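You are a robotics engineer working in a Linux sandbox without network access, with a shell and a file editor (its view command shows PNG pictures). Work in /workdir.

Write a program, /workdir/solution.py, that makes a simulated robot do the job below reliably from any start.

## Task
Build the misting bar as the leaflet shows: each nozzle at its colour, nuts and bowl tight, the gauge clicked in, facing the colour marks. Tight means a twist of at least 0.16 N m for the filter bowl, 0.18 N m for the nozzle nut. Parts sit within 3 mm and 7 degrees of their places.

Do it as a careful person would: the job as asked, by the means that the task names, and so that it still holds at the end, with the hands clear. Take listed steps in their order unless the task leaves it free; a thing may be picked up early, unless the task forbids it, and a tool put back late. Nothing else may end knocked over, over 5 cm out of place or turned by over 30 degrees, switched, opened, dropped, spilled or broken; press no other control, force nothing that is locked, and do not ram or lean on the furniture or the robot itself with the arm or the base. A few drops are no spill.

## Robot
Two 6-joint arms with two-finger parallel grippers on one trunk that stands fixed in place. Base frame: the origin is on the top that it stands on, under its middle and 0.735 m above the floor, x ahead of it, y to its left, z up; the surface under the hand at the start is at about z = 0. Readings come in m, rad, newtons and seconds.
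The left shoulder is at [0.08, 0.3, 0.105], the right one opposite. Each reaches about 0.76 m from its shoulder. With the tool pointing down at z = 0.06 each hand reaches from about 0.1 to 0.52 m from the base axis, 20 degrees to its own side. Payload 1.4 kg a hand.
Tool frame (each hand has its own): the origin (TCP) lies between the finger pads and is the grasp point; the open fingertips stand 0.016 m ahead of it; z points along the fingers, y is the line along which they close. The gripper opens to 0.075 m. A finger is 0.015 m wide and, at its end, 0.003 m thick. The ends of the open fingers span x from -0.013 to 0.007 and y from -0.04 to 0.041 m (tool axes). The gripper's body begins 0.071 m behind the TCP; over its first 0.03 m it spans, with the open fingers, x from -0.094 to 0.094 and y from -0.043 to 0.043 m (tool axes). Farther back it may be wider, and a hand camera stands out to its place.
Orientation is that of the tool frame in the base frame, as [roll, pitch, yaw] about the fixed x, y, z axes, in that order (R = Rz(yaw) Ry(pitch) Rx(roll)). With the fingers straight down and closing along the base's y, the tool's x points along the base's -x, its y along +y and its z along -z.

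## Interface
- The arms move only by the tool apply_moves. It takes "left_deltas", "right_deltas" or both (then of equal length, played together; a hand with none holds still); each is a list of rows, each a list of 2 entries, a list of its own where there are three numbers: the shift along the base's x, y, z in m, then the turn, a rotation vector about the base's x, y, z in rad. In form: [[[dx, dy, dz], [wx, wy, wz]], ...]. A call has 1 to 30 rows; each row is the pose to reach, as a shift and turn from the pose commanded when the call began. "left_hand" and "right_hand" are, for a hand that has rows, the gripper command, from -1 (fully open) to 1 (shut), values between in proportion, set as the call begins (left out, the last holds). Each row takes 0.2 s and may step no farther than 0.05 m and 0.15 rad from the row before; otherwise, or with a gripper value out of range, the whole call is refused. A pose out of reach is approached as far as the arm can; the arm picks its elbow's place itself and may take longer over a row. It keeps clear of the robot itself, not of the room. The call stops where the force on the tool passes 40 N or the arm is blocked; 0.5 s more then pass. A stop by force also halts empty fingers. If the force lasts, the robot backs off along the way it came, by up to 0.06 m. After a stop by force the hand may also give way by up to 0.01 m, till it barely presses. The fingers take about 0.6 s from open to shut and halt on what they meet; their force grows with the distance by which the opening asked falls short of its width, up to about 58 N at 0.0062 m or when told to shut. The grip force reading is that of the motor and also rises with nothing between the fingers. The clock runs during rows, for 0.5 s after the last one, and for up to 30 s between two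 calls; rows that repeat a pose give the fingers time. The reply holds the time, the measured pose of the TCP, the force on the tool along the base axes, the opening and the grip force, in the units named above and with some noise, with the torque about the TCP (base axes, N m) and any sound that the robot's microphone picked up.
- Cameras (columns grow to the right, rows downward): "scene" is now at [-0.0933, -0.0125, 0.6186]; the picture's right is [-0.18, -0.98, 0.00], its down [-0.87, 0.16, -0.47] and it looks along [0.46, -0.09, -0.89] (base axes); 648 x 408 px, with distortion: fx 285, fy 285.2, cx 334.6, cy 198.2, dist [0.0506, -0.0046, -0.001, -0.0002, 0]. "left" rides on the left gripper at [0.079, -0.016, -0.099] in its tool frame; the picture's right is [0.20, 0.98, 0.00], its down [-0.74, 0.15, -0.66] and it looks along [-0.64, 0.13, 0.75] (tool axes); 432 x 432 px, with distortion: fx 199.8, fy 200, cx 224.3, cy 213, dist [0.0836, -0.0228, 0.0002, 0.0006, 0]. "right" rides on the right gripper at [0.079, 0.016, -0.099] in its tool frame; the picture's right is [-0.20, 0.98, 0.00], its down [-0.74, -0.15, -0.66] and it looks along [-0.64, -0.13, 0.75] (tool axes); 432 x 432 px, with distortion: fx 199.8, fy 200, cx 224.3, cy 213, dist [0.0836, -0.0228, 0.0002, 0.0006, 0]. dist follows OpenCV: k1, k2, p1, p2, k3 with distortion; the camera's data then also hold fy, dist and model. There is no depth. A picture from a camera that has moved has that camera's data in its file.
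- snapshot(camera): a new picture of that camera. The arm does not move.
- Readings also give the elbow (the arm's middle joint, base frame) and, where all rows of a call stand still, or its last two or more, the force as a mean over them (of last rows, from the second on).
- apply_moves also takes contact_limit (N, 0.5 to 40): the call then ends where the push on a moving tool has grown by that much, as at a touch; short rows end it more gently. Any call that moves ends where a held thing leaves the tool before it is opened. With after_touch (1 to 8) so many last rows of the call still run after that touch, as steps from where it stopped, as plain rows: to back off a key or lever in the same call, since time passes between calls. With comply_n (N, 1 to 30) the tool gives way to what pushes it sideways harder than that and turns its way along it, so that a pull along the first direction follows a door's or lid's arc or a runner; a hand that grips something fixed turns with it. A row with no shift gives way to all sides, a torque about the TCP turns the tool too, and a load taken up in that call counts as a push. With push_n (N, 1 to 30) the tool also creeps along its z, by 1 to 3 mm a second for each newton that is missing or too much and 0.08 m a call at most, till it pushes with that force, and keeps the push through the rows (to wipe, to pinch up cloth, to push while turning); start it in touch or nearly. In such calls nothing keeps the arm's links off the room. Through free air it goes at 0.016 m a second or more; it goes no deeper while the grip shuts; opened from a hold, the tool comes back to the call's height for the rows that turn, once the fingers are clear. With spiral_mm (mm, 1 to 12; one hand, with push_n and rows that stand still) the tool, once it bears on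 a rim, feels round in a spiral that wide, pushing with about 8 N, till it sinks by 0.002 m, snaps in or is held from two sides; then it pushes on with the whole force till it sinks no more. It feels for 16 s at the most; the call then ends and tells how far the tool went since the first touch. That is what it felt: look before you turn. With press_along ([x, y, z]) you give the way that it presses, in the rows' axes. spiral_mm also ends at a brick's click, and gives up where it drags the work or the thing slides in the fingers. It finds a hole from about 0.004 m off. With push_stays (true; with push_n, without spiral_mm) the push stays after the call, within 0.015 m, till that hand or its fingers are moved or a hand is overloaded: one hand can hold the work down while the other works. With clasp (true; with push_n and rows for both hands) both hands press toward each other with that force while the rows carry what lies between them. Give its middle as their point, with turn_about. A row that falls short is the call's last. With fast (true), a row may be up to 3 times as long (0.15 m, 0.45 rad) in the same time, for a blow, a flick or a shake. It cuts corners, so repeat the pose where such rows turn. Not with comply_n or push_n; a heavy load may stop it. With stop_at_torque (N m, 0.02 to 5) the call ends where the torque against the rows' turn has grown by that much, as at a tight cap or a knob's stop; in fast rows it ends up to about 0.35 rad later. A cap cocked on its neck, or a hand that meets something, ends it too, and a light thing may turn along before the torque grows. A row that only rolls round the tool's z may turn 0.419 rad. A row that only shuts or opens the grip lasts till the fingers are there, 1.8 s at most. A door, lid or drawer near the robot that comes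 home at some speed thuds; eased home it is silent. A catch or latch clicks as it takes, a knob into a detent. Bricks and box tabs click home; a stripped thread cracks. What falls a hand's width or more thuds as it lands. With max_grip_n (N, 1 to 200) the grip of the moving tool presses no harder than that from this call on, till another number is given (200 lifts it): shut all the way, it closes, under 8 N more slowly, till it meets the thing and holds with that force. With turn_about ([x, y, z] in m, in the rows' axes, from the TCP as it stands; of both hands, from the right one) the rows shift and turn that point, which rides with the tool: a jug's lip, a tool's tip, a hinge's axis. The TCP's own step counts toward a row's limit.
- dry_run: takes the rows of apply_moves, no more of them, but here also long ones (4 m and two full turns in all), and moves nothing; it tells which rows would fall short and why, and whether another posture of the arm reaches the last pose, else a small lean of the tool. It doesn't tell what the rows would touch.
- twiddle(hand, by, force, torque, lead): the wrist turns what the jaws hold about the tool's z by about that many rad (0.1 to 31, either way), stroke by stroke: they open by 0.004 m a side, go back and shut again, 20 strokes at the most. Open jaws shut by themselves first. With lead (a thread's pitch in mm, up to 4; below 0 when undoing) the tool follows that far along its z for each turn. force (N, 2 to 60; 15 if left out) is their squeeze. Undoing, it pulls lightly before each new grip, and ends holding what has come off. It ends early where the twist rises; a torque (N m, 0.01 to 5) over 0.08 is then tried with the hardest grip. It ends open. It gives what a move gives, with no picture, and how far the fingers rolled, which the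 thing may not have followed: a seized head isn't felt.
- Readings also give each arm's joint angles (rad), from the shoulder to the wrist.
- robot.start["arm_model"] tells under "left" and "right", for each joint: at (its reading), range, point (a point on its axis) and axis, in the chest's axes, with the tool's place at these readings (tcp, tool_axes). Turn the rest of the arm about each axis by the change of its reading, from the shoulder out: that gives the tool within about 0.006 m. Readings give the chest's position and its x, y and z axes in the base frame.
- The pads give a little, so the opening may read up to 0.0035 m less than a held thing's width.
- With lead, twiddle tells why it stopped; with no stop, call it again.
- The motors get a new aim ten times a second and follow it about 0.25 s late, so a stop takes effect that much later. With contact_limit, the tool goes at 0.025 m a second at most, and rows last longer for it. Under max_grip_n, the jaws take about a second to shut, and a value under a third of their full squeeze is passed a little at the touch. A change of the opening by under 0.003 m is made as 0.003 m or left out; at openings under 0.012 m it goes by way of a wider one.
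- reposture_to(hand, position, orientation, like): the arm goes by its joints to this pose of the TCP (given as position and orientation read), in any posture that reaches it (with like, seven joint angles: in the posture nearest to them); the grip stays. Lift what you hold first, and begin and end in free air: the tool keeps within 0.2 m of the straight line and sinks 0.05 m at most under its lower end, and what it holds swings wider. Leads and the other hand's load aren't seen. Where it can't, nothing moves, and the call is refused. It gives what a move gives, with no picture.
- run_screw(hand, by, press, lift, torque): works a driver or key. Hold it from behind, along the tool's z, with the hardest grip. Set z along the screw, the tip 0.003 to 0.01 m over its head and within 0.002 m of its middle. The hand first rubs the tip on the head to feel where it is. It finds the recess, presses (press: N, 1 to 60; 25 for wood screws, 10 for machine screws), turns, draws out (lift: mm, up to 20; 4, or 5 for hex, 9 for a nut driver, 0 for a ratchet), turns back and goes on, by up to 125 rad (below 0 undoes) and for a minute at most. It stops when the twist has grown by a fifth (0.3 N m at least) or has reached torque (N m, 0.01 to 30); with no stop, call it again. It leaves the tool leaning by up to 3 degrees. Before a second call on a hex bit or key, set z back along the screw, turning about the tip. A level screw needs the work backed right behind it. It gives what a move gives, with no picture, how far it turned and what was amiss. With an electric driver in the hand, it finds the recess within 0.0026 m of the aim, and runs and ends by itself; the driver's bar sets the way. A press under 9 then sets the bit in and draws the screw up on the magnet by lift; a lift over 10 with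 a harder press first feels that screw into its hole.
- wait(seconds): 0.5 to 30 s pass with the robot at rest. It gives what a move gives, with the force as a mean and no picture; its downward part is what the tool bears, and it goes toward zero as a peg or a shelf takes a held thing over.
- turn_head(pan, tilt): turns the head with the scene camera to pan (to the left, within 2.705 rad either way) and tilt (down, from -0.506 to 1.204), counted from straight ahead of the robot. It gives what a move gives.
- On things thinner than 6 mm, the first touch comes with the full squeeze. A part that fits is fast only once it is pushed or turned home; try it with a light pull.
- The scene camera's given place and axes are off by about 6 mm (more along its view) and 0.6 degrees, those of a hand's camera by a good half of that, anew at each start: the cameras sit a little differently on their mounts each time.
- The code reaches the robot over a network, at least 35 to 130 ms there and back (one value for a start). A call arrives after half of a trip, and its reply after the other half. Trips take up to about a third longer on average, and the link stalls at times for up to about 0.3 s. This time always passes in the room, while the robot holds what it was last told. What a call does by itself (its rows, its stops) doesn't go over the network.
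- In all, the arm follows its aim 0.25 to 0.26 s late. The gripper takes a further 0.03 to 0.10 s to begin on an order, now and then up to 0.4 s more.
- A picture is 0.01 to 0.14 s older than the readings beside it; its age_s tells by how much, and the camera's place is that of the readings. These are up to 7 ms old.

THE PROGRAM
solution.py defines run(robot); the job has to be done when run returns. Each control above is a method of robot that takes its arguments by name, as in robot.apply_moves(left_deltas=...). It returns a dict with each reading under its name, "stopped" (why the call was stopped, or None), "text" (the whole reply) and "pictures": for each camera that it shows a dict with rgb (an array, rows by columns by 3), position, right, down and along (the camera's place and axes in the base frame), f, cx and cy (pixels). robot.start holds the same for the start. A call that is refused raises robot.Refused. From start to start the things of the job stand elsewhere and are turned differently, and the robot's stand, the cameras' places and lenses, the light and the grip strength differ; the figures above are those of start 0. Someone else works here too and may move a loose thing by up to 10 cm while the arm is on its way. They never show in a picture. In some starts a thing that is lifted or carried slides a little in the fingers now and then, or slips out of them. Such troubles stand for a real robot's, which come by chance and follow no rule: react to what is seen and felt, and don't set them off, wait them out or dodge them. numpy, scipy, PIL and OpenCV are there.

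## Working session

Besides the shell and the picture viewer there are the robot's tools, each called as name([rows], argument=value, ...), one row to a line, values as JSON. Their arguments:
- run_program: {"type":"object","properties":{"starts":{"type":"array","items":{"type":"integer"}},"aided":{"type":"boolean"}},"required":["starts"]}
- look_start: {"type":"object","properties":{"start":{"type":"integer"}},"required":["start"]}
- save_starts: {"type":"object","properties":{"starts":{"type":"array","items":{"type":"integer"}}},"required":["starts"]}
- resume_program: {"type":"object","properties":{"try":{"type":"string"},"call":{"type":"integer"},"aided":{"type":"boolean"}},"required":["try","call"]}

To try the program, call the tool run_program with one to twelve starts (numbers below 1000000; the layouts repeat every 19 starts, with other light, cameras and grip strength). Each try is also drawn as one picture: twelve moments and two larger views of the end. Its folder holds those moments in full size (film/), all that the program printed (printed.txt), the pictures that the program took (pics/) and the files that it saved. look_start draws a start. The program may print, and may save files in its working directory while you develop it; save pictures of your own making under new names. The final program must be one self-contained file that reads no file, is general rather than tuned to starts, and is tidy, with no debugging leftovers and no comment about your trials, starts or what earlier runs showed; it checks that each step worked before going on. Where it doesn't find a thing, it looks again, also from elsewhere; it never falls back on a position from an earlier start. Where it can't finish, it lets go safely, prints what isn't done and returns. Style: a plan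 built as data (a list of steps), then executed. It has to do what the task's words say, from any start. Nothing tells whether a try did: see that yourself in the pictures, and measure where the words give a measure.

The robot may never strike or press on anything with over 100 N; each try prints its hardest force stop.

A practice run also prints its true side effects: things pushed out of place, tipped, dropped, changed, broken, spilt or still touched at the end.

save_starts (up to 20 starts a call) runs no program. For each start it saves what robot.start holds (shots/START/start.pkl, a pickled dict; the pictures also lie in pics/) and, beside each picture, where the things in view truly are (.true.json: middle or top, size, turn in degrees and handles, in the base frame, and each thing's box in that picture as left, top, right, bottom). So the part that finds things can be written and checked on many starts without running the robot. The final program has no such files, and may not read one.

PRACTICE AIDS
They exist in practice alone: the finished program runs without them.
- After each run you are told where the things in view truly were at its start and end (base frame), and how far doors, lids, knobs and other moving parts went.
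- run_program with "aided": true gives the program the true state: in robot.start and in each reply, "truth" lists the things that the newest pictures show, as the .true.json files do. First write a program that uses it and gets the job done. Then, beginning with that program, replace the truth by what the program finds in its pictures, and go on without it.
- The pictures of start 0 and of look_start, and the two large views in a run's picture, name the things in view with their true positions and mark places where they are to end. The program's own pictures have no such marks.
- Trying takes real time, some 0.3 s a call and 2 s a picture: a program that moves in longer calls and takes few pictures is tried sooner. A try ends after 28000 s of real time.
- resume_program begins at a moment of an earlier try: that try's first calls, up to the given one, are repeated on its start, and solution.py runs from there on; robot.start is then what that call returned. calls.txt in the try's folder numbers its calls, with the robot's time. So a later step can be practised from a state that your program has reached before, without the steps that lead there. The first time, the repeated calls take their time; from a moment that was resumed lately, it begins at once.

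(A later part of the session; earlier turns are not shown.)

```bash
cd /workdir && cat src/m2_vision.py
```

```text
from m1_geometry import *  # dev

# ---------------------------------------------------------------- solid models

PALETTE = {
    "wood": (170, 141, 104), "table": (125, 146, 135), "rack": (140, 110, 80), "hole": (42, 31, 21),
    "plate": (112, 112, 112), "pipe": (175, 175, 177), "bore": (63, 63, 63), "black": (48, 48, 49),
    "pit": (16, 16, 16), "red": (175, 62, 58), "yellow": (195, 162, 44), "green": (62, 135, 76),
    "blue": (60, 102, 178), "orange": (210, 118, 58), "seal": (135, 60, 48), "white": (222, 222, 215),
    "gauze": (92, 88, 82), "mesh": (165, 165, 168), "band": (185, 180, 170), "glass": (142, 152, 156),
    "brass": (125, 85, 20), "finger": (62, 62, 60), "unknown": (128, 128, 128),
}
MATERIAL = {name: i for i, name in enumerate(PALETTE)}
COLOURS = np.array(list(PALETTE.values()), float)


def lathe(profile, at=(0, 0, 0), axis=Z):
    """Round pieces along an axis from rows (start, end, first diameter, last diameter, material), in mm."""
    return [("round", (np.array(at) + axis * a) * MM, axis, (b - a) * MM, d0 * MM / 2, d1 * MM / 2, material)
            for a, b, d0, d1, material in profile]


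def hull(points, material):
    return [("hull", np.array(points) * MM, material)]


def box(x, y, z, material):
    return hull(list(itertools.product(x, y, z)), material)


class Model:
    """A union of convex pieces that can be ray cast, outlined and measured against."""

    def __init__(self, pieces):
        self.rounds = [p[1:6] for p in pieces if p[0] == "round"]
        hulls = [p for p in pieces if p[0] == "hull"]
        self.material = np.array([MATERIAL[p[-1]] for p in pieces if p[0] == "round"]
                                 + [MATERIAL[p[-1]] for p in hulls])
        self.frames = [frame_on(r[1]) for r in self.rounds]
        ring = about(Z, np.arange(16) * np.pi / 8)[:, :, 0]
        self.corners = [np.r_[c + r0 * ring @ F.T, c + a * h + r1 * ring @ F.T]
                        for (c, a, h, r0, r1), F in zip(self.rounds, self.frames)]
        self.planes, self.lines = [], []
        for _, points, _ in hulls:
            shape = ConvexHull(points)
            for i, neighbours in enumerate(shape.neighbors):
                for j in neighbours[neighbours > i]:
                    if shape.equations[i, :3] @ shape.equations[j, :3] < 0.999:
                        a, b = np.intersect1d(shape.simplices[i], shape.simplices[j])
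                        self.lines.append((len(self.corners), points[a], points[b]))
            self.planes.append(np.unique(shape.equations.round(9), axis=0))
            self.corners.append(points)
        self.mid = np.array([(P.min(0) + P.max(0)) / 2 for P in self.corners])
        self.span = 1.03 * np.array([norm(P - m, axis=1).max() for P, m in zip(self.corners, self.mid)])
        self.points = np.concatenate(self.corners)
        self.radius = norm(self.points, axis=1).max()
        self.centre = (self.points.min(0) + self.points.max(0)) / 2
        self.girth = norm(self.points - self.centre, axis=1).max()

    def _hit_round(self, k, origin, rays):
        c, a, h, r0, r1 = self.rounds[k]
        w, slope = origin - c, (r1 - r0) / h
        wz, dz = w @ a, rays @ a
        r = r0 + slope * wz
        A, B = 1 - dz * dz * (1 + slope * slope), rays @ w - wz * dz - r * slope * dz
        t = (-B - np.sqrt(B * B - A * (w @ w - wz * wz - r * r))) / A
        z = wz + t * dz
        t[~((z >= 0) & (z <= h))] = np.inf
        normal = unit(w + t[:, None] * rays - z[:, None] * a) - slope * a
        if not 0 <= wz <= h:
            z_cap, r_cap, sign = (0, r0, -1) if wz < 0 else (h, r1, 1)
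            t_cap = (z_cap - wz) / dz
            on_cap = ((w + t_cap[:, None] * rays - z_cap * a) ** 2).sum(1) < r_cap**2
            t[on_cap], normal[on_cap] = t_cap[on_cap], sign * a
        return t, normal

    def _hit_hull(self, k, origin, rays):
        planes = self.planes[k - len(self.rounds)]
        facing = rays @ planes[:, :3].T
        T = -(planes[:, :3] @ origin + planes[:, 3]) / facing
        entry = np.where(facing < 0, T, -np.inf)
        t = entry.max(1)
        t[t > np.where(facing > 0, T, np.inf).min(1)] = np.inf
        return t, planes[entry.argmax(1), :3]

    def cast(self, origin, rays):
        """Distance, piece and normal of what each ray meets first."""
        depth, piece, normal = np.full(len(rays), np.inf), np.full(len(rays), -1), np.zeros((len(rays), 3))
        for k, (v, span) in enumerate(zip(self.mid - origin, self.span)):
            i = np.flatnonzero(rays @ v > np.sqrt(v @ v - span**2)) if v @ v > span**2 else np.arange(len(rays))
            if len(i):
                with np.errstate(all="ignore"):
                    t, n = (self._hit_round if k < len(self.rounds) else self._hit_hull)(k, origin, rays[i])
                hit = (t > 0) & (t < depth[i])
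                depth[i[hit]], piece[i[hit]], normal[i[hit]] = t[hit], k, n[hit]
        return depth, piece, unit(normal)

    def edges(self, origin, gap):
        """Piece, place and tangent of samples on the creases and silhouettes seen from origin."""
        out, lines = [], list(self.lines)
        for k, ((c, a, h, r0, r1), F) in enumerate(zip(self.rounds, self.frames)):
            for z, r in ((0, r0), (h, r1))[int(h < 2e-4):]:
                count = int(2 * np.pi * r / (gap * norm(c - origin))) + 8
                t = np.linspace(0, 2 * np.pi, count, endpoint=False)[:, None]
                out.append((k, c + z * a + r * (np.cos(t) * F[:, 0] + np.sin(t) * F[:, 1]),
                            np.cos(t) * F[:, 1] - np.sin(t) * F[:, 0]))
            w = (origin - c) @ F
            cosine = (r0 + (r1 - r0) / h * w[2]) / max(np.hypot(w[0], w[1]), 1e-9)
            if abs(cosine) < 1 and h > MM:
                for t in np.arctan2(w[1], w[0]) + np.array([-1, 1]) * np.arccos(cosine):
                    u = np.cos(t) * F[:, 0] + np.sin(t) * F[:, 1]
                    lines.append((k, c + r0 * u, c + h * a + r1 * u))
        for k, a, b in lines:
            length = norm(b - a)
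            if length > MM:
                count = min(int(length / (gap * norm((a + b) / 2 - origin)) / (1 + length / 0.15)) + 1, 60)
                t = (np.arange(count)[:, None] + 0.5) / count
                out.append((k, a + t * (b - a), np.tile((b - a) / length, (count, 1))))
        return (np.concatenate([np.full(len(P), k) for k, P, _ in out]),
                np.concatenate([P for _, P, _ in out]), np.concatenate([T for _, _, T in out]))

    def distance(self, points):
        """Signed distance of points from the solid."""
        best = np.full(len(points), 1.0)
        for k, (mid, span) in enumerate(zip(self.mid, self.span)):
            i = np.flatnonzero(((points - mid) ** 2).sum(1) < (span + 0.07) ** 2)
            if k < len(self.rounds):
                c, a, h, r0, r1 = self.rounds[k]
                w = points[i] - c
                z = w @ a
                out = norm(w - z[:, None] * a, axis=1) - (r0 + (r1 - r0) * np.clip(z / h, 0, 1))
                over = abs(z - h / 2) - h / 2
                d = np.hypot(np.maximum(out, 0), np.maximum(over, 0)) + np.minimum(np.maximum(out, over), 0)
            else:
                planes = self.planes[k - len(self.rounds)]
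                d = (points[i] @ planes[:, :3].T + planes[:, 3]).max(1)
            best[i] = np.minimum(best[i], d)
        return best


@dataclass(eq=False)
class Body:
    model: Model
    pose: Pose
    footprint: tuple = None


# ---------------------------------------------------------------- pictures

def shaded(material, normal):
    return COLOURS[material] * (0.72 + 0.28 * normal[..., 2:])


def muted(colour):
    """Colour with its brightness played down, since shade changes that most."""
    return colour - 0.55 * colour.mean(-1, keepdims=True)


def edge_match(low, high, want_low, want_high):
    """Step from low to high along the expected step, and how much it resembles that step (0 to 0.8)."""
    step, want = muted(high - low), muted(want_high - want_low)
    size = norm(want, axis=-1)
    rise = (step * want).sum(-1) / size
    off = muted(high + low - want_low - want_high) / 2
    alike = np.exp(-(off**2).sum(-1) / (2 * (22 + 0.3 * size) ** 2))
    return rise, np.clip(rise / size, 0, 0.8) * np.clip(rise / (norm(step, axis=-1) + 3), 0, 1) ** 2 * alike


@dataclass
class Outline:
    """Visible edge samples of a body: its own coordinates, picture normals and the colours on both sides."""
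    points: np.ndarray
    normals: np.ndarray
    low: np.ndarray
    high: np.ndarray
    piece: np.ndarray


class View:
    """One picture, white balanced, with its camera's pose and the robot's parts that show in it."""

    def __init__(self, picture, gains=1.0):
        self.image = picture["rgb"].astype(np.float32) * np.float32(gains)
        self.focal = np.array([picture["f"], picture.get("fy", picture["f"])])
        self.centre = np.array([picture["cx"], picture["cy"]])
        self.distortion = np.array(picture.get("dist", np.zeros(5)), float)
        axes = np.array([picture["right"], picture["down"], picture["along"]]).T
        self.pose = Pose(picture["position"], Rotation.from_matrix(axes).as_matrix())
        self.robot = []

    def _bend(self, n):
        k1, k2, p1, p2 = self.distortion[:4]
        x, y = n[..., 0], n[..., 1]
        r = np.minimum(x * x + y * y, 3.0)
        g = 1 + k1 * r + k2 * r * r
        return np.stack([x * g + 2 * p1 * x * y + p2 * (r + 2 * x * x),
                         y * g + p1 * (r + 2 * y * y) + 2 * p2 * x * y], -1)

    def pixel(self, points):
        local = (points - self.pose.p) @ self.pose.R
        return self._bend(local[..., :2] / np.maximum(local[..., 2:], 1e-4)) * self.focal + self.centre

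    def ray(self, uv):
        seen = (np.asarray(uv, float) - self.centre) / self.focal
        n = seen.copy()
        for _ in range(4):
            n += seen - self._bend(n)
        return unit(np.concatenate([n, np.ones_like(n[..., :1])], -1) @ self.pose.R.T)

    def at_height(self, uv, z):
        ray = self.ray(uv)
        return self.pose.p + ray * ((z - self.pose.p[2]) / np.minimum(ray[..., 2:], -1e-3))

    def inside(self, uv, margin):
        return (uv > margin).all(-1) & (uv < np.array(self.image.shape[1::-1]) - 1 - margin).all(-1)

    def sample(self, uv):
        uv = uv.astype(np.float32)
        return cv2.remap(self.image, uv[..., 0], uv[..., 1], cv2.INTER_LINEAR, borderMode=cv2.BORDER_REPLICATE)

    def cast(self, bodies, rays):
        """Distance, body, piece, material and normal of what each ray meets; the table lies under all."""
        depth = np.where(rays[:, 2] < -0.05, self.pose.p[2] / np.maximum(-rays[:, 2], 0.05), 9.0)
        material = np.where(depth < 1.2, MATERIAL["table"], MATERIAL["unknown"])
        who, piece, normal = np.full(len(rays), -1), np.full(len(rays), -1), np.tile(Z, (len(rays), 1))
        for j, body in enumerate(bodies):
            v, R = body.pose.p - self.pose.p, body.pose.R
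            if v @ v > body.model.radius**2 and not (rays @ v > np.sqrt(v @ v - body.model.radius**2)).any():
                continue
            t, k, n = body.model.cast(-v @ R, rays @ R)
            hit = t < depth
            depth[hit], who[hit], piece[hit], normal[hit] = t[hit], j, k[hit], n[hit] @ R.T
            material[hit] = body.model.material[k[hit]]
        return depth, who, piece, material, normal

    def outline(self, body, world, gap=3.0):
        piece, points, tangents = body.model.edges(body.pose.inv(self.pose.p), gap / self.focal[0])
        keep = self.inside(self.pixel(body.pose(points)), 5)
        piece, points, tangents = piece[keep], points[keep], tangents[keep]
        place = body.pose(points)
        uv = self.pixel(place)
        normals = unit(self.pixel(place + 1e-4 * tangents @ body.pose.R.T) - uv) @ [[0, 1], [-1, 0]]
        bodies = [body] + [b for b in world + self.robot if b is not body]
        rays = self.ray(np.concatenate([uv + e * normals for e in (-0.15, 0.15, -1.2, 1.2)]))
        depth, who, hit, material, N = (x.reshape(4, len(uv), *x.shape[1:]) for x in self.cast(bodies, rays))
        far = norm(place - self.pose.p, axis=1)
        slack = 0.004 + 0.01 * far
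        own = ((who[:2] == 0) & (hit[:2] == piece) & (abs(depth[:2] - far) < slack)).any(0)
        sharp = (material[0] != material[1]) | ((N[0] * N[1]).sum(1) < 0.5)
        low, high = shaded(material[2], N[2]), shaded(material[3], N[3])
        foreign = (material == MATERIAL["unknown"]) | (material == MATERIAL["finger"]) & (who != 0)
        keep = (own & sharp & (depth[:2].min(0) > far - slack) & (material[:2] == material[2:]).all(0)
                & (norm(low - high, axis=1) > 22) & ~foreign.any(0))
        return Outline(points[keep], normals[keep], low[keep], high[keep], piece[keep])

    def seek(self, body, outline, reach):
        """Where the picture shows each edge sample within reach pixels, and how surely."""
        if not len(outline.points):
            return np.zeros((0, 2)), np.zeros(0)
        uv, n = self.pixel(body.pose(outline.points)), outline.normals
        steps = np.arange(-reach - 2, reach + 2.01, 0.5)
        line, across = uv[:, None] + steps[:, None] * n[:, None], n[:, None] @ [[0, 1], [-1, 0]]
        profile = (self.sample(line) + self.sample(line + across) + self.sample(line - across)) / 3
        rise, score = edge_match(profile[:, :-4], profile[:, 4:], outline.low[:, None], outline.high[:, None])
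        steps = steps[2:-2]
        peak = np.zeros(rise.shape, bool)
        peak[:, 2:-2] = (rise[:, 2:-2] >= rise[:, 1:-3]) & (rise[:, 2:-2] >= rise[:, 3:-1])
        score = score * peak * np.exp(-0.7 * (steps / reach) ** 2)
        row, i = np.arange(len(uv)), np.clip(score.argmax(1), 2, len(steps) - 3)
        before, top, after = rise[row, i - 2], rise[row, i], rise[row, i + 2]
        at = steps[i] + np.clip(0.5 * (after - before) / np.maximum(2 * top - before - after, 1e-3), -0.5, 0.5)
        return uv + at[:, None] * n, np.clip(score[row, i] / 0.3, 0, 1) * np.clip(top / 15, 0, 1)

    def best_shift(self, body, world, reach):
        """The shift in pixels that lays the body's outline best on the picture, and the outline's middle."""
        o = self.outline(body, world)
        if len(o.points) < 10:
            return np.zeros(2), self.centre
        contrast = norm(muted(o.high - o.low), axis=1) * (0.3 + 0.7 * (np.arange(len(o.points)) * 0.618 % 1))
        i = np.argsort(-contrast)[:300]
        uv, n = self.pixel(body.pose(o.points[i])), o.normals[i]
        steps = np.arange(-reach, reach + 1, 2)
        shifts = np.stack(np.meshgrid(steps, steps), -1).reshape(-1, 1, 2)
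        score = edge_match(self.sample(shifts + uv - 2 * n), self.sample(shifts + uv + 2 * n), o.low[i], o.high[i])[1]
        score = score.mean(1) * np.exp(-0.1 * (shifts[:, 0] ** 2).sum(1) / reach**2)
        return shifts[score.argmax(), 0], uv.mean(0)


# ---------------------------------------------------------------- fitting models to pictures

@dataclass
class Fit:
    """Share of the outline that the pictures bear out, its sample count and the pose's information matrix."""
    quality: float
    count: int
    information: np.ndarray


def stiffness(sigmas, R=np.eye(3)):
    """Information matrix of a pose with these standard deviations of shift and turn along the axes R."""
    T = np.kron(np.eye(2), R)
    return T @ np.diag(np.array(sigmas, float) ** -2) @ T.T


def fit_body(body, views, world, prior, reaches=(4, 3, 2, 2), anchor=None, gap=2.0):
    """Moves the body until its outline lies on the edges in the views; prior ties it to the anchor pose."""
    anchor = anchor or body.pose
    for reach in reaches:
        outlines = [view.outline(body, world, gap) for view in views]
        found = [view.seek(body, o, reach) for view, o in zip(views, outlines)]
        sure = np.concatenate([w for _, w in found])
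        for step in range(4):
            miss, J = [], []
            for view, o, (seen, _) in zip(views, outlines, found):
                place = body.pose(o.points)
                uv = view.pixel(place)
                slope = np.stack([((view.pixel(place + 1e-5 * e) - uv) * o.normals).sum(1) for e in (X, Y, Z)], 1)
                miss.append(((seen - uv) * o.normals).sum(1))
                J.append(np.c_[slope, np.cross(place - body.pose.p, slope)] / 1e-5)
            miss, J = np.concatenate(miss), np.concatenate(J)
            scale = max(reach / (3 + step), 0.5)
            weight = sure / (1 + (miss / scale) ** 2) ** 2 / (2 * scale) ** 2
            information = J.T @ (J * weight[:, None])
            pull = J.T @ (weight * miss) + prior @ anchor.minus(body.pose)
            body.pose = body.pose.nudged(np.linalg.solve(information + prior, pull))
    return Fit((sure * (abs(miss) < 1)).sum() / max(len(miss), 1), len(miss), information)


def fit_camera(view, body, world, search=0, sigmas=(0.008,) * 3 + (0.05,) * 3):
    """Moves the view's camera until the body's outline lies on the picture."""
    rig = [view.pose.inv @ part.pose for part in view.robot]

    def carry(pose):
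        view.pose = pose
        for part, relative in zip(view.robot, rig):
            part.pose = pose @ relative

    if search:
        shift, middle = view.best_shift(body, world, search)
        carry(view.pose.turned(turn_onto(view.ray(middle + shift), view.ray(middle)), view.pose.p))
    lever = np.eye(6)
    lever[:3, 3:] = np.cross(np.eye(3), view.pose.p - body.pose.p).T
    copy = Body(body.model, body.pose)
    fit = fit_body(copy, [view], [b for b in world if b is not body], lever.T @ stiffness(sigmas) @ lever,
                   (12, 8, 6, 4, 3, 2) if search else (4, 3, 2), gap=3.0)
    carry(body.pose @ copy.pose.inv @ view.pose)
    back = np.linalg.inv(lever)
    return Fit(fit.quality, fit.count, back.T @ fit.information @ back)
```

```bash
cd /workdir && cat src/m3_models.py src/m4_rig.py
```

```text
from m2_vision import *  # dev

# ---------------------------------------------------------------- the kit and the robot as solids (mm)

MARKS = ("red", "yellow", "green", "blue")
PORT_Y = (0, -56, -112, -168)
PORT_TOP, GAUGE_Y, GAUGE_TOP, FILTER_Y = 79, 60.1, 74.5, 128.1
NOZZLE_RACK = [(-130.3, -387 + 50 * i, 21.6) for i in range(4)]
STRAINER_RACK = [(-130.3, 213.3 + 50 * i, 29.7) for i in range(4)]
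GAUGE_BLOCK = (89.3, 258, 26.2)


def bar_model(marks=MARKS):
    """The bar. Its origin is on the table under the nozzle port next to the gauge; the marks lie toward -x."""
    pieces = box((-50.6, 39.2), (-201.7, 178), (9, 19.4), "plate")
    pieces += lathe([(-201.3, -184, 29.5, 29.5, "pipe"), (-184, 158.1, 25.1, 25.1, "pipe"),
                     (158.1, 164.2, 23.8, 23.8, "orange"), (164.2, 186, 17.5, 13.3, "orange")], (0, 0, 43), Y)
    for y, colour in zip(PORT_Y, marks):
        pieces += box((-47.3, -23.4), (y - 21, y + 21), (19.4, 19.5), colour)
        pieces += lathe([(29.2, 60.8, 30.3, 30, "pipe"), (60.8, PORT_TOP, 18.9, 18.9, "pipe"),
                         (PORT_TOP, PORT_TOP + 0.05, 12.1, 12.1, "bore")], (0, y, 0))
    pieces += lathe([(45, 59.3, 21.9, 21.9, "pipe"), (59.3, GAUGE_TOP, 17.7, 17.7, "blue"),
                     (GAUGE_TOP, GAUGE_TOP + 0.05, 8.4, 8.4, "pit")], (0, GAUGE_Y, 0))
    pieces += lathe([(21.3, 65.7, 44.1, 49, "black"), (65.7, 67, 44.7, 46.2, "seal"),
                     (67, PORT_TOP, 34.6, 34.6, "black"), (PORT_TOP, PORT_TOP + 0.05, 24.5, 24.5, "pit")],
                    (0, FILTER_Y, 0))
    for y in (88, -28, -140):
        pieces += box((-16.5, 16.5), (y - 4.4, y + 4.4), (19.4, 48), "black")
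    return Model(pieces)


def board_model():
    """The work board with its racks and the gauge's block, in the frame of a bar that lies in its middle."""
    pieces = box((-185.3, 142.6), (-441.2, 417.2), (0, 9), "wood")
    for holes, margin, bore in ((NOZZLE_RACK, (12, 16), 6.7), (STRAINER_RACK, (12, 16), 12.3),
                                ([GAUGE_BLOCK], (12, 16), 9.3)):
        (x, first, top), last = holes[0], holes[-1][1]
        pieces += box((x - margin[0], x + margin[0]), (first - margin[1], last + margin[1]), (9, top), "rack")
        for _, y, _ in holes:
            pieces += lathe([(top, top + 0.05, bore, bore, "hole")], (x, y, 0))
    return Model(pieces)


def leaflet_model():
    """The leaflet on its stand, in the board's frame."""
    outline = ((160, 0), (160, 14), (250, 272), (362, 272), (362, 0))
    return Model(hull([(x, y, z) for y in (-227, 203) for x, z in outline], "unknown"))


def stand_model():
    """The robot's column and the feet of its arms."""
    pieces = lathe([(0, 30, 125, 125, "unknown"), (30, 500, 70, 70, "unknown")], (-15, 0, 0))
    for y in (-300, 300):
        pieces += box((18, 102), (y - 106, y + 106), (0, 12), "unknown")
        pieces += lathe([(0, 150, 84, 84, "unknown")], (60, y, 0))
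    return Model(pieces)


FINGER_SECTIONS = [[(x, y, 16) for x in (-4.4, 6.4) for y in (0, 2.6)],
                   [(x, y, -10.7) for x in (-31, 6.7) for y in (0.3, 7.2)],
                   [(x, y, -36) for x in (-56, 6.8) for y in (3, 17.5)],
                   [(x, y, -68) for x in (-88, 10) for y in (3, 32)]]


def hand_model(width):
    """The gripper at this opening. Only the ends of the fingers are true enough to be fitted to pictures."""
    pieces = box((-96, 6), (-62, 62), (-150, -64), "unknown")
    for side in (-1, 1):
        for near, far, material in zip(FINGER_SECTIONS, FINGER_SECTIONS[1:], ("finger", "finger", "unknown")):
            pieces += hull([(x, side * (width / MM / 2 + y), z) for x, y, z in near + far], material)
    return Model(pieces)


def limb_model(hand, q, with_hand):
    """An arm as rough rods."""
    tool, links = chain(hand, q)
    ends = links + [tool([-0.044, 0, -0.09])]
    rods = [(a, b, 105) for a, b in zip(ends, ends[1:])][:4 if with_hand else 2]
    if with_hand:
        rods += [(tool([-0.04, 0, -0.11]), tool([-0.03, 0, -0.03]), 170),
                 (tool([-0.02, 0, -0.04]), tool([-0.005, 0, 0.0]), 120),
                 (tool([0, 0, -0.12]), tool([0.085, 0, -0.1]), 65)]
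    return Model([piece for a, b, d in rods
                  for piece in lathe([(-25, norm(b - a) / MM + 25, d, d, "unknown")], a / MM, unit(b - a))])


@dataclass(eq=False)
class Kind:
    """A kind of part. Its frame stands on the middle of its foot, with z up as it goes on the bar.

    shade: the materials by which it is spotted. rests: the ways it can lie, as tips about y (degrees). holds: (closing direction about z in degrees,
    width, lowest and highest level that the pads may touch). sockets: where it can stand on the board."""
    name: str
    model: Model
    shade: tuple
    rests: tuple
    holds: tuple
    sockets: tuple = ()
    round: bool = True


def nozzle_kind(colour):
    shape = [(0, 3.7, 4.8, 4.8), (3.7, 6.7, 17.8, 17.8), (6.7, 25.2, 11.7, 11.7), (25.2, 30.8, 11.7, 7)]
    return Kind(colour + " nozzle", Model(lathe([row + (colour,) for row in shape])), (colour,), (0, 30, 99),
                ((0, 11.7, 9, 25),), tuple((x, y, z - 3.7) for x, y, z in NOZZLE_RACK))


PALE, DARK = ("white", "mesh"), ("black",)
NOZZLES = {colour: nozzle_kind(colour) for colour in MARKS}
STRAINER = Kind("strainer", Model(lathe([(0, 1.5, 7.5, 10.3, "gauze"), (1.5, 16.5, 10.3, 10.3, "gauze"),
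                                         (16.5, 20.7, 17.8, 17.8, "white"), (20.7, 20.75, 6.5, 6.5, "bore")])),
                PALE, (0, 39, 76, 180), ((0, 17.8, 12.5, 21),), tuple((x, y, z - 16.5) for x, y, z in STRAINER_RACK))
NUT = Kind("nut", Model(lathe([(0.45, 0.5, 20, 20, "pit"), (0.5, 17.2, 29, 29, "black"),
                               (17.2, 20.3, 29, 26.6, "black"), (20.3, 20.35, 12.8, 12.8, "pit")])),
           DARK, (0, 28, 90, 180), ((0, 28, 5, 20),))
SCREEN = Kind("screen", Model(lathe([(0, 0.5, 22.4, 22.4, "mesh"), (0.5, 5, 22.9, 22.9, "band"),
                                     (5, 24.2, 22.4, 22.4, "mesh"), (24.2, 28.8, 22.9, 22.9, "band"),
                                     (28.8, 48, 22.4, 22.4, "mesh"), (48, 52.5, 22.9, 22.9, "band"),
                                     (52.5, 53, 22.4, 22.4, "mesh")])),
              PALE, (0, 90), ((0, 22.6, 27, 50),))
BOWL = Kind("bowl", Model(lathe([(-0.05, 0, 36.8, 36.8, "pit"), (0, 15.6, 48.9, 48.9, "black"),
                                 (15.6, 58.5, 42.5, 40.4, "glass")])),
            DARK, (0, 93, 180), ((0, 48.5, 3, 16), (0, 41.5, 24, 52)))
GAUGE = Kind("gauge", Model(lathe([(0, 14, 8, 8, "brass"), (14, 24, 13.9, 13.9, "brass")])
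                            + lathe([(-10.05, -10, 38, 38, "white"), (-10, 10, 41.6, 41.6, "black")], (0, 0, 43.7), X)),
             DARK, (0, -90, 90), ((0, 41.6, 38, 50), (90, 20, 32, 56)), (GAUGE_BLOCK[:2] + (14.5,),), round=False)
from m3_models import *  # dev

# ---------------------------------------------------------------- calibration of an arm

def gravity_load(hand, q):
    """Rough torque of the arm's own weight on each joint."""
    tool, links = chain(hand, q)
    outward = unit(links[0] - shoulder(hand))
    reach = np.stack([(p * outward).sum(-1) for p in links + [links[3] + 0.06 * tool.axis]], -1)
    load = np.zeros(q.shape)
    for j in range(3):
        load[..., j + 1] = (reach[..., j + 1:] - reach[..., j:j + 1]) @ np.array([12.0, 7.1, 6.2, 5.9])[j:]
    return load


class Rig:
    """What lies between an arm's joint readings and the truth, learnt from its own pictures."""

    ZERO, BASE, MOUNT, FINGERS, FLEX = slice(0, 6), slice(6, 9), slice(9, 15), slice(15, 18), slice(18, 24)
    USUAL = np.r_[np.zeros(18), np.array([0, 0.06, 0.16, 0.26, 0, 0]) * DEG]
    SIGMA = np.r_[0.02, 0.02, 0.02, 0.05, 0.05, 0.05, [0.015] * 3, [0.0035] * 3, [0.005] * 3, [0.001] * 3,
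                  np.array([1e-3, 0.03, 0.1, 0.12, 1e-3, 1e-3]) * DEG]
    BLUR = np.diag(np.r_[[0.3 * MM] * 3, [0.08 * DEG] * 3] ** 2)

    def __init__(self, hand, mount):
        self.hand, self.mount = hand, mount
        self.x = self.USUAL.copy()

    def _flange(self, q, x):
        return forward(self.hand, q + x[self.ZERO] + x[self.FLEX] * gravity_load(self.hand, q)).shifted(x[self.BASE])

    def camera(self, q, x=None):
        x = self.x if x is None else x
        return self._flange(q, x) @ self.mount.nudged(x[self.MOUNT])

    def tool(self, q):
        return self._flange(q, self.x) @ Pose(self.x[self.FINGERS])

    def joints(self, pose):
        """The joint readings at which the tool truly has this pose."""
        x = self.x
        q = inverse(self.hand, (pose @ Pose(-x[self.FINGERS])).shifted(-x[self.BASE])) - x[self.ZERO]
        return q - x[self.FLEX] * gravity_load(self.hand, np.nan_to_num(q))

    def solve(self, sightings, fingers):
        """sightings: (joints, camera pose, information); fingers: (tool origin in the camera's axes, information).
        Returns by how many standard deviations each sighting is missed."""
        def root(information, blur):
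            return np.linalg.cholesky(np.linalg.inv(np.linalg.inv(information + 1e2 * np.eye(len(blur))) + blur)).T

        q = np.array([s[0] for s in sightings])
        roots = [root(s[2], self.BLUR) for s in sightings] + [root(f[1], np.eye(3) * MM**2) for f in fingers]

        def misses(x):
            cameras = self.camera(q, x)
            tool = self.mount.nudged(x[self.MOUNT]).inv(x[self.FINGERS])
            off = [cameras[i].minus(s[1]) for i, s in enumerate(sightings)] + [tool - f[0] for f in fingers]
            return [r @ d for r, d in zip(roots, off)]

        for step in range(6):
            now = misses(self.x)
            weight = np.concatenate([np.full(len(m), 1 / (1 + m @ m / 16) if step else 1.0) for m in now])
            miss = np.concatenate(now)
            J = np.stack([np.concatenate(misses(self.x + 1e-6 * e)) - miss for e in np.eye(len(self.x))], 1) / 1e-6
            information = J.T @ (J * weight[:, None]) + np.diag(self.SIGMA**-2)
            self.x = self.x - np.linalg.solve(information, J.T @ (weight * miss) + (self.x - self.USUAL) / self.SIGMA**2)
        return np.array([norm(m) for m in misses(self.x)[:len(sightings)]])
```

```bash
cd /workdir && cat src/m5_find.py && cat dev/dv.py
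```

```text
from m4_rig import *  # dev

# ---------------------------------------------------------------- the lie of the land

class Terrain:
    """Height map of some bodies, for resting parts on them and for keeping the hands clear of them."""

    CELL, CORNER, SHAPE = 2 * MM, np.array([-0.25, -0.95]), (520, 950)
    MARGINS = np.array([0, 2, 4, 8, 14, 24]) * MM

    def __init__(self, bodies):
        self.height = np.zeros(self.SHAPE, np.float32)
        for body in bodies:
            cells, tops = self._patch(body)
            self.height[cells] = np.maximum(self.height[cells], tops)
        self._grown = None

    def _cell(self, points):
        return np.clip(np.rint((points[..., :2] - self.CORNER) / self.CELL).astype(int), 0, np.array(self.SHAPE) - 1)

    def _patch(self, body):
        points = body.pose(body.model.points)
        known = body.footprint
        if known is None or known[0].shape != points.shape or abs(known[0] - points).max() > 0.5 * MM:
            low, high = self._cell(points.min(0)), self._cell(points.max(0)) + 1
            grid = np.stack(np.meshgrid(*map(np.arange, low, high), indexing="ij"), -1)
            ground = np.c_[grid.reshape(-1, 2) * self.CELL + self.CORNER, np.zeros(grid.size // 2)]
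            sky = points.mean(0) + 100 * Z
            rays = unit(ground - sky)
            depth = body.model.cast(body.pose.inv(sky), rays @ body.pose.R)[0]
            tops = np.maximum(sky[2] + np.minimum(depth, 200) * rays[:, 2], 0).reshape(grid.shape[:2])
            body.footprint = points, tuple(map(slice, low, high)), tops
        return body.footprint[1:]

    def under(self, points):
        cell = self._cell(points)
        return self.height[cell[..., 0], cell[..., 1]]

    def settled(self, model, pose):
        """The pose raised or lowered until the model touches the ground."""
        points = pose(model.points)
        return pose.shifted(Z * (self.under(points) - points[:, 2]).max())

    def clearance(self, points):
        """How far each point is from the nearest thing, up to the widest margin; negative inside it."""
        if self._grown is None:
            sizes = 2 * np.rint(self.MARGINS / self.CELL).astype(int) + 1
            self._grown = np.stack([cv2.dilate(self.height, cv2.getStructuringElement(cv2.MORPH_ELLIPSE, (n, n)))
                                    for n in map(int, sizes)], -1)
        cell = self._cell(points)
        above = points[..., 2:].astype(np.float32) - self._grown[cell[..., 0], cell[..., 1]]
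        return np.minimum(above, self.MARGINS.astype(np.float32)).max(-1)


# ---------------------------------------------------------------- finding parts by their colours and shapes

# Log brightness, log red/green and log blue/green of each material, then their spreads.
LOOKS = {
    "wood": (4.95, 0.175, -0.27, 0.27, 0.04, 0.05), "table": (4.95, -0.14, -0.07, 0.3, 0.05, 0.04),
    "stain": (4.8, -0.05, -0.16, 0.25, 0.07, 0.07), "rack": (4.55, 0.235, -0.28, 0.4, 0.05, 0.07),
    "hole": (3.8, 0.2, -0.22, 0.45, 0.09, 0.1), "plate": (4.75, 0, 0, 0.4, 0.05, 0.05),
    "pipe": (5.05, 0, 0, 0.3, 0.04, 0.04), "bore": (4.3, 0, 0, 0.45, 0.06, 0.06),
    "black": (3.9, 0.02, 0, 0.38, 0.07, 0.07), "pit": (3.4, 0.04, -0.03, 0.5, 0.13, 0.13),
    "red": (4.5, 0.88, -0.07, 0.3, 0.22, 0.1), "yellow": (4.75, 0.18, -1.1, 0.25, 0.07, 0.27),
    "green": (4.5, -0.62, -0.48, 0.3, 0.16, 0.13), "blue": (4.65, -0.45, 0.53, 0.3, 0.13, 0.12),
    "orange": (4.75, 0.56, -0.57, 0.3, 0.1, 0.16), "seal": (4.35, 0.65, -0.18, 0.3, 0.17, 0.09),
    "white": (5.3, 0.025, -0.04, 0.24, 0.035, 0.045), "gauze": (4.5, 0.05, -0.06, 0.32, 0.05, 0.06),
    "mesh": (5.0, 0.015, -0.025, 0.33, 0.04, 0.055), "band": (5.0, 0.035, -0.075, 0.3, 0.04, 0.05),
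    "glass": (4.95, -0.06, 0.02, 0.25, 0.045, 0.055), "brass": (4.25, 0.33, -0.95, 0.35, 0.1, 0.27),
}
STRAY = np.float32(1.0)


class Patch:
    """A sampled part of a picture, with the evidence that each material gives against what is known to be there."""

    def __init__(self, view, world, centre, half, stride):
        self.view, self.stride = view, stride
        steps = [c + stride * np.arange(-int(h / stride), int(h / stride) + 1) for c, h in zip(centre, half)]
        self.uv = np.stack(np.meshgrid(*steps), -1)
        self.shape = self.uv.shape[:2]
        self.rays = view.ray(self.uv.reshape(-1, 2))
        colour = np.log(sum(view.sample(self.uv + stride * np.array(e)) for e in
                            itertools.product((-0.25, 0.25), repeat=2)) / 4 + 12)
        self.features = np.stack([colour.mean(-1), colour[..., 0] - colour[..., 1], colour[..., 2] - colour[..., 1]], -1)
        depth, _, _, material, _ = view.cast(world + view.robot, self.rays)
        self.depth, material = depth.reshape(self.shape), material.reshape(self.shape)
        blur = np.ones((2 * int(np.ceil(2.5 / stride)) + 1,) * 2, np.uint8)
        self._density = {}
        self.known = np.zeros(self.shape, np.float32)
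        self.seen = view.inside(self.uv, 0)
        for m in np.unique(material):
            name, near = list(PALETTE)[m], cv2.dilate((material == m).astype(np.uint8), blur) > 0
            if name in ("unknown", "finger"):
                self.seen &= ~near
            else:
                for look in {"table": ("table", "stain"), "rack": ("rack", "wood")}.get(name, (name,)):
                    self.known = np.maximum(self.known, near * self.density(look))

    def density(self, name):
        if name not in self._density:
            mean, spread = np.float32(LOOKS[name][:3]), np.float32(LOOKS[name][3:])
            off = (((self.features - mean) / spread) ** 2).sum(-1)
            self._density[name] = (1 + off / 8) ** -5.5 / spread.prod()
        return self._density[name]

    def evidence(self, m):
        """From -1, where the picture shows what was known already, to 1, where it shows this material instead."""
        ratio = (self.density(list(PALETTE)[m]) + STRAY) / (self.known + STRAY)
        return np.clip(np.log(ratio) / 2.5, -1, 1) * self.seen

    def paint(self, model, pose):
        """The model's material at each sample where it would show, else -1."""
        depth, piece, _ = model.cast(pose.inv(self.view.pose.p), self.rays @ pose.R)
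        shows = depth.reshape(self.shape) < self.depth + 3 * MM
        return np.where(shows, model.material[piece].reshape(self.shape), -1)

    def match(self, model, pose):
        """Best summed evidence for the model near this pose, and the pose shifted there."""
        paint = self.paint(model, pose)
        rows, columns = np.nonzero(paint >= 0)
        if len(rows) < 4:
            return -np.inf, pose
        cut = paint[rows.min():rows.max() + 1, columns.min():columns.max() + 1]
        total = sum(cv2.matchTemplate(self.evidence(m), np.float32(cut == m), cv2.TM_CCORR) for m in np.unique(cut[cut >= 0]))
        row, column = np.unravel_index(total.argmax(), total.shape)
        middle = pose(model.centre)
        uv = self.view.pixel(middle) + self.stride * np.array([column - columns.min(), row - rows.min()])
        return total.max(), pose.shifted(self.view.at_height(uv, middle[2]) - middle)

    def verdict(self, model, pose):
        """Summed evidence, the samples that show the model, and the share of its surroundings that look as expected."""
        paint = self.paint(model, pose)
        shows = (paint >= 0) & self.seen
        total = sum(self.evidence(m)[paint == m].sum() for m in np.unique(paint[shows]))
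        grown = [cv2.dilate(np.uint8(paint >= 0), np.ones((n, n), np.uint8)) > 0 for n in (5, 11)]
        around = grown[1] & ~grown[0] & self.seen
        return total, shows.sum(), (self.known[around] > 3 * STRAY).mean() if around.any() else 1.0


@dataclass(eq=False)
class Part(Body):
    kind: Kind = None
    placed: bool = False

    @property
    def middle(self):
        return self.pose(self.model.centre)

    @property
    def tip(self):
        return angle_between(self.pose.axis, Z)


def patch_around(view, world, middle, radius, samples=15):
    half = radius * view.focal[0] / max((middle - view.pose.p) @ view.pose.R[:, 2], 0.05)
    return Patch(view, world, view.pixel(middle), (half, half), max(half / samples, 1.0))


def exposure(view, part, world):
    """Share of the part that the view shows unhidden."""
    points = part.pose(part.model.points[::5])
    ahead = (points - view.pose.p) @ view.pose.R[:, 2] > 0.04
    depth = view.cast([b for b in world if b is not part] + view.robot, unit(points - view.pose.p))[0]
    return (ahead & view.inside(view.pixel(points), 4) & (depth > norm(points - view.pose.p, axis=1) - 6 * MM)).mean()


def judge(part, views, world):
    """Evidence for the part in square millimetres, its mean per sample, and how ordinary its surroundings look."""
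    others = [b for b in world if b is not part]
    area = total = count = 0
    ordinary = []
    for view in views:
        patch = patch_around(view, others, part.middle, 1.5 * part.model.girth)
        evidence, shown, around = patch.verdict(part.model, part.pose)
        area += evidence * (patch.stride * norm(part.middle - view.pose.p) / view.focal[0] / MM) ** 2
        total, count = total + evidence, count + shown
        ordinary.append(around)
    return area / len(views), total / max(count, 8), np.mean(ordinary)


class Finder:
    """Tells which loose part lies at a place and how, given the ground that it may rest on."""

    def __init__(self, ground, board):
        self.ground, self.board = ground, board

    def rest_of(self, part):
        """The nearest pose in which the part could be at rest, and how firmly to believe in it."""
        pose, kind = part.pose, part.kind
        if part.tip < 12 * DEG:
            upright = pose.turned(turn_onto(pose.axis, Z), part.middle)
            for socket in kind.sockets:
                place = self.board.pose(np.array(socket) * MM)
                if norm((place - upright.p)[:2]) < 6 * MM:
                    return Pose(place, upright.R), (0.002, 0.002, 0.001, 0.06, 0.06, 0.5)
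            if part.tip < 5 * DEG:
                return self.ground.settled(part.model, upright), (0.004, 0.004, 0.001, 0.03, 0.03, 0.5)
        return self.ground.settled(part.model, pose), (0.004, 0.004, 0.0015, 0.12, 0.12, 0.3)

    def refine(self, part, views, world, reaches=((6, 4), (3, 2), (2,))):
        for reach in reaches:
            anchor, sigmas = self.rest_of(part)
            fit = fit_body(part, views, world, stiffness(sigmas), reach, anchor)
        return fit

    def guesses(self, kind, patch, middle):
        """For each way of resting, the best matching poses of this kind around a point seen in the patch."""
        def match(R):
            place = middle
            for _ in range(2):
                pose = self.ground.settled(kind.model, Pose(place - R @ kind.model.centre, R))
                place = patch.view.at_height(patch.view.pixel(middle), pose(kind.model.centre)[2])
            return patch.match(kind.model, pose.shifted(place - pose(kind.model.centre)))

        rests = [about(Y, tip * DEG) for tip in kind.rests] + ([] if kind.round else [about(X, 68 * DEG)])
        for rest in rests:
            if kind.round and abs(rest[2, 2]) > 0.99:
                yield match(rest)
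                continue
            step = 30 * DEG
            best = max((match(about(Z, yaw) @ rest) for yaw in np.arange(12) * step), key=lambda m: m[0])
            for step in (step / 2, step / 4):
                best = max([best] + [match(about(Z, yaw) @ best[1].R) for yaw in (-step, step)], key=lambda m: m[0])
            yield best

    def identify(self, kinds, middle, views, world):
        """The part of one of these kinds that best explains the views near a point, or None."""
        patch = patch_around(views[0], world, middle, 1.5 * max(k.model.girth for k in kinds) + 8 * MM, 24)
        guesses = sorted(((score, kind, pose) for kind in kinds for score, pose in self.guesses(kind, patch, middle)),
                         key=lambda g: -g[0])
        best, best_score = None, 0
        for score, kind, pose in guesses[:4]:
            if score < max(0.6 * guesses[0][0], 3):
                break
            part = Part(kind.model, pose, kind=kind)
            usable = [v for v in views if v is views[0] or exposure(v, part, world) > 0.6]
            fit = self.refine(part, usable, world)
            area, mean, ordinary = judge(part, usable, world)
            if mean > 0.25 and ordinary > 0.45 and fit.quality > 0.2 and area * (1 + fit.quality) > best_score:
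                best, best_score = part, area * (1 + fit.quality)
        return best

    def blobs(self, kinds, view, world):
        """Places where the view shows something new in the colours of these kinds, with the kinds that may be there."""
        size = np.array(view.image.shape[1::-1])
        patch = Patch(view, world, size / 2, size / 2 - 2, 2.0)
        place = view.pose.p + patch.rays.reshape(*patch.shape, 3) * patch.depth[..., None]
        within = (patch.depth < 0.8) & (place[..., 0] > -0.12) & (place[..., 0] < 0.7) & (abs(place[..., 1]) < 0.8)
        groups = {}
        for kind in kinds:
            groups.setdefault(kind.shade, []).append(kind)
        found = []
        for shade, group in groups.items():
            new = np.uint8(within & (np.max([patch.evidence(MATERIAL[name]) for name in shade], 0) > 0.6))
            count, labels, stats, centres = cv2.connectedComponentsWithStats(
                cv2.morphologyEx(new, cv2.MORPH_OPEN, np.ones((2, 2), np.uint8)))
            for i in range(1, count):
                uv = patch.uv[0, 0] + patch.stride * (centres[i] - 0.5)
                depth = np.median(patch.depth[labels == i])
                area = stats[i, cv2.CC_STAT_AREA] * (patch.stride * depth / view.focal[0] / MM) ** 2
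                if 50 < area < 9000:
                    found.append((area, view.pose.p + view.ray(uv) * (depth - 15 * MM), group))
        return [f[1:] for f in sorted(found, key=lambda f: -f[0])]
# dev helpers: drawing, generic shape fitter
import sys,pickle,json,os,time
sys.path.insert(0,'/workdir/src')
from m2_vision import *
np.set_printoptions(precision=3,suppress=True,linewidth=220)
def draw(v,items,scale=3,crop=None,size=None):
    im=np.clip(v.image,0,255).astype(np.uint8); o=np.zeros(2)
    if crop is not None:
        x,y,r=[int(round(a)) for a in crop]; x=min(max(x,0),im.shape[1]-1); y=min(max(y,0),im.shape[0]-1); im=cv2.copyMakeBorder(im,r,r,r,r,0)[y:y+2*r,x:x+2*r]; o=np.array([x-r,y-r])
        if size: scale=size/(2*r)
    im=cv2.resize(im,None,fx=scale,fy=scale,interpolation=cv2.INTER_CUBIC) if not size else cv2.resize(im,(size,size),interpolation=cv2.INTER_CUBIC)
    for uv,c in items:
        for u in uv: cv2.circle(im,tuple(int(x) for x in np.round(np.clip(((u-o+.5)*scale-.5),-9e3,9e3)*8)),8,c,-1,cv2.LINE_AA,3)
    return im
def ov(v,b,world,c=(255,0,255),gap=2.): return v.pixel(b.pose(v.outline(b,world,gap).points)),c
def tile(v,b,world,size=300,label='',more=(),r=None,flip=True):
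    c=v.pixel(b.pose.p); r=r or b.model.radius*v.focal[0]/max((b.pose.p-v.pose.p)@v.pose.R[:,2],.05)*1.2+8
    im=draw(v,[ov(v,b,world)]+[ov(v,m,world,(0,255,255)) for m in more],crop=(*c,r),size=size)
    if flip: im=im[::-1,::-1].copy()
    cv2.putText(im,label,(3,13),0,.42,(255,255,0),1,cv2.LINE_AA); return im
def sheet(T,cols,path='/workdir/pics/v.png'):
    T=list(T); T+=[np.zeros_like(T[0])]*(-len(T)%cols)
    cv2.imwrite(path,np.vstack([np.hstack(T[i:i+cols]) for i in range(0,len(T),cols)])[:,:,::-1])
def gains(img):
    x=img[::4,::4].reshape(-1,3)+1.; a=np.log(x[:,0]/x[:,1]); b=np.log(x[:,1]/x[:,2])
    m=(a>.13)&(a<.36)&(b>.2)&(b<.6)&(x[:,1]>60)
    return (COLOURS[MATERIAL['wood']]/np.median(x[m],0)).astype(np.float32) if m.sum()>100 else np.ones(3,np.float32)
def moved(M,M2,o):
    D=np.zeros_like(o.points); nr=len(M.rounds)
    for k in np.unique(o.piece):
        m=o.piece==k; P=o.points[m]
        if k<nr:
            c,a,h,r0,r1=M.rounds[k]; c2,a2,h2,s0,s1=M2.rounds[k]
            w=P-c; z=w@a; u=unit(w-z[:,None]*a); t=(z/h)[:,None]; D[m]=c2+t*h2*a2+u*(s0+t*(s1-s0))-P
        else:
            V=M.corners[k]; dV=M2.corners[k]-V
            if not dV.any(): continue
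            I,J=np.triu_indices(len(V),1); e=V[J]-V[I]; t=np.clip(((P[:,None]-V[I])*e).sum(2)/((e*e).sum(1)+1e-15),0,1)
            j=norm(V[I]+t[...,None]*e-P[:,None],axis=2).argmin(1); t=t[np.arange(len(P)),j][:,None]; D[m]=(1-t)*dV[I[j]]+t*dV[J[j]]
    return D
def shape_step(g,keys,cases,reach,damp=.5):
    """cases: list of (build(g)->Model, body, views, world, prior, anchor). One Gauss-Newton step on g (poses marginalised)."""
    A=np.eye(len(keys))*damp; b=np.zeros(len(keys)); cache={}; Q=[]
    for build,body,views,world,prior,anchor in cases:
        if build not in cache: cache[build]=(build(g),[build({**g,k:g[k]+.05}) for k in keys])
        M,M2=cache[build]; body.model=M
        f=fit_body(body,views,world,prior,(reach,reach),anchor); Q.append(f.quality)
        if f.quality<.15: continue
        R=[];W=[];J=[];G=[]
        for v in views:
            o=v.outline(body,world,2.)
            if not len(o.points): continue
            e,w=v.seek(body,o,reach); P=body.pose(o.points); uv=v.pixel(P)
            s=np.stack([((v.pixel(P+1e-5*x)-uv)*o.normals).sum(1) for x in (X,Y,Z)],1)/1e-5; r=((e-uv)*o.normals).sum(1)
            R.append(r); W.append(w/(1+(r/(reach/3))**2)); J.append(np.c_[s,np.cross(P-body.pose.p,s)]); G.append(np.stack([(moved(M,m,o)@body.pose.R.T*s).sum(1)/.05 for m in M2],1))
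        r,w,J,G=(np.concatenate(x) for x in (R,W,J,G)); Hc=np.linalg.inv(J.T@(J*w[:,None])+prior); K=G.T@(J*w[:,None])
        A+=G.T@(G*w[:,None])-K@Hc@K.T; b+=G.T@(w*r)-K@Hc@(J.T@(w*r)+prior@anchor.minus(body.pose))
    for k,x in zip(keys,np.linalg.solve(A,b)): g[k]+=float(x)
    return np.array(Q),np.sqrt(np.diag(np.linalg.inv(A)))
```

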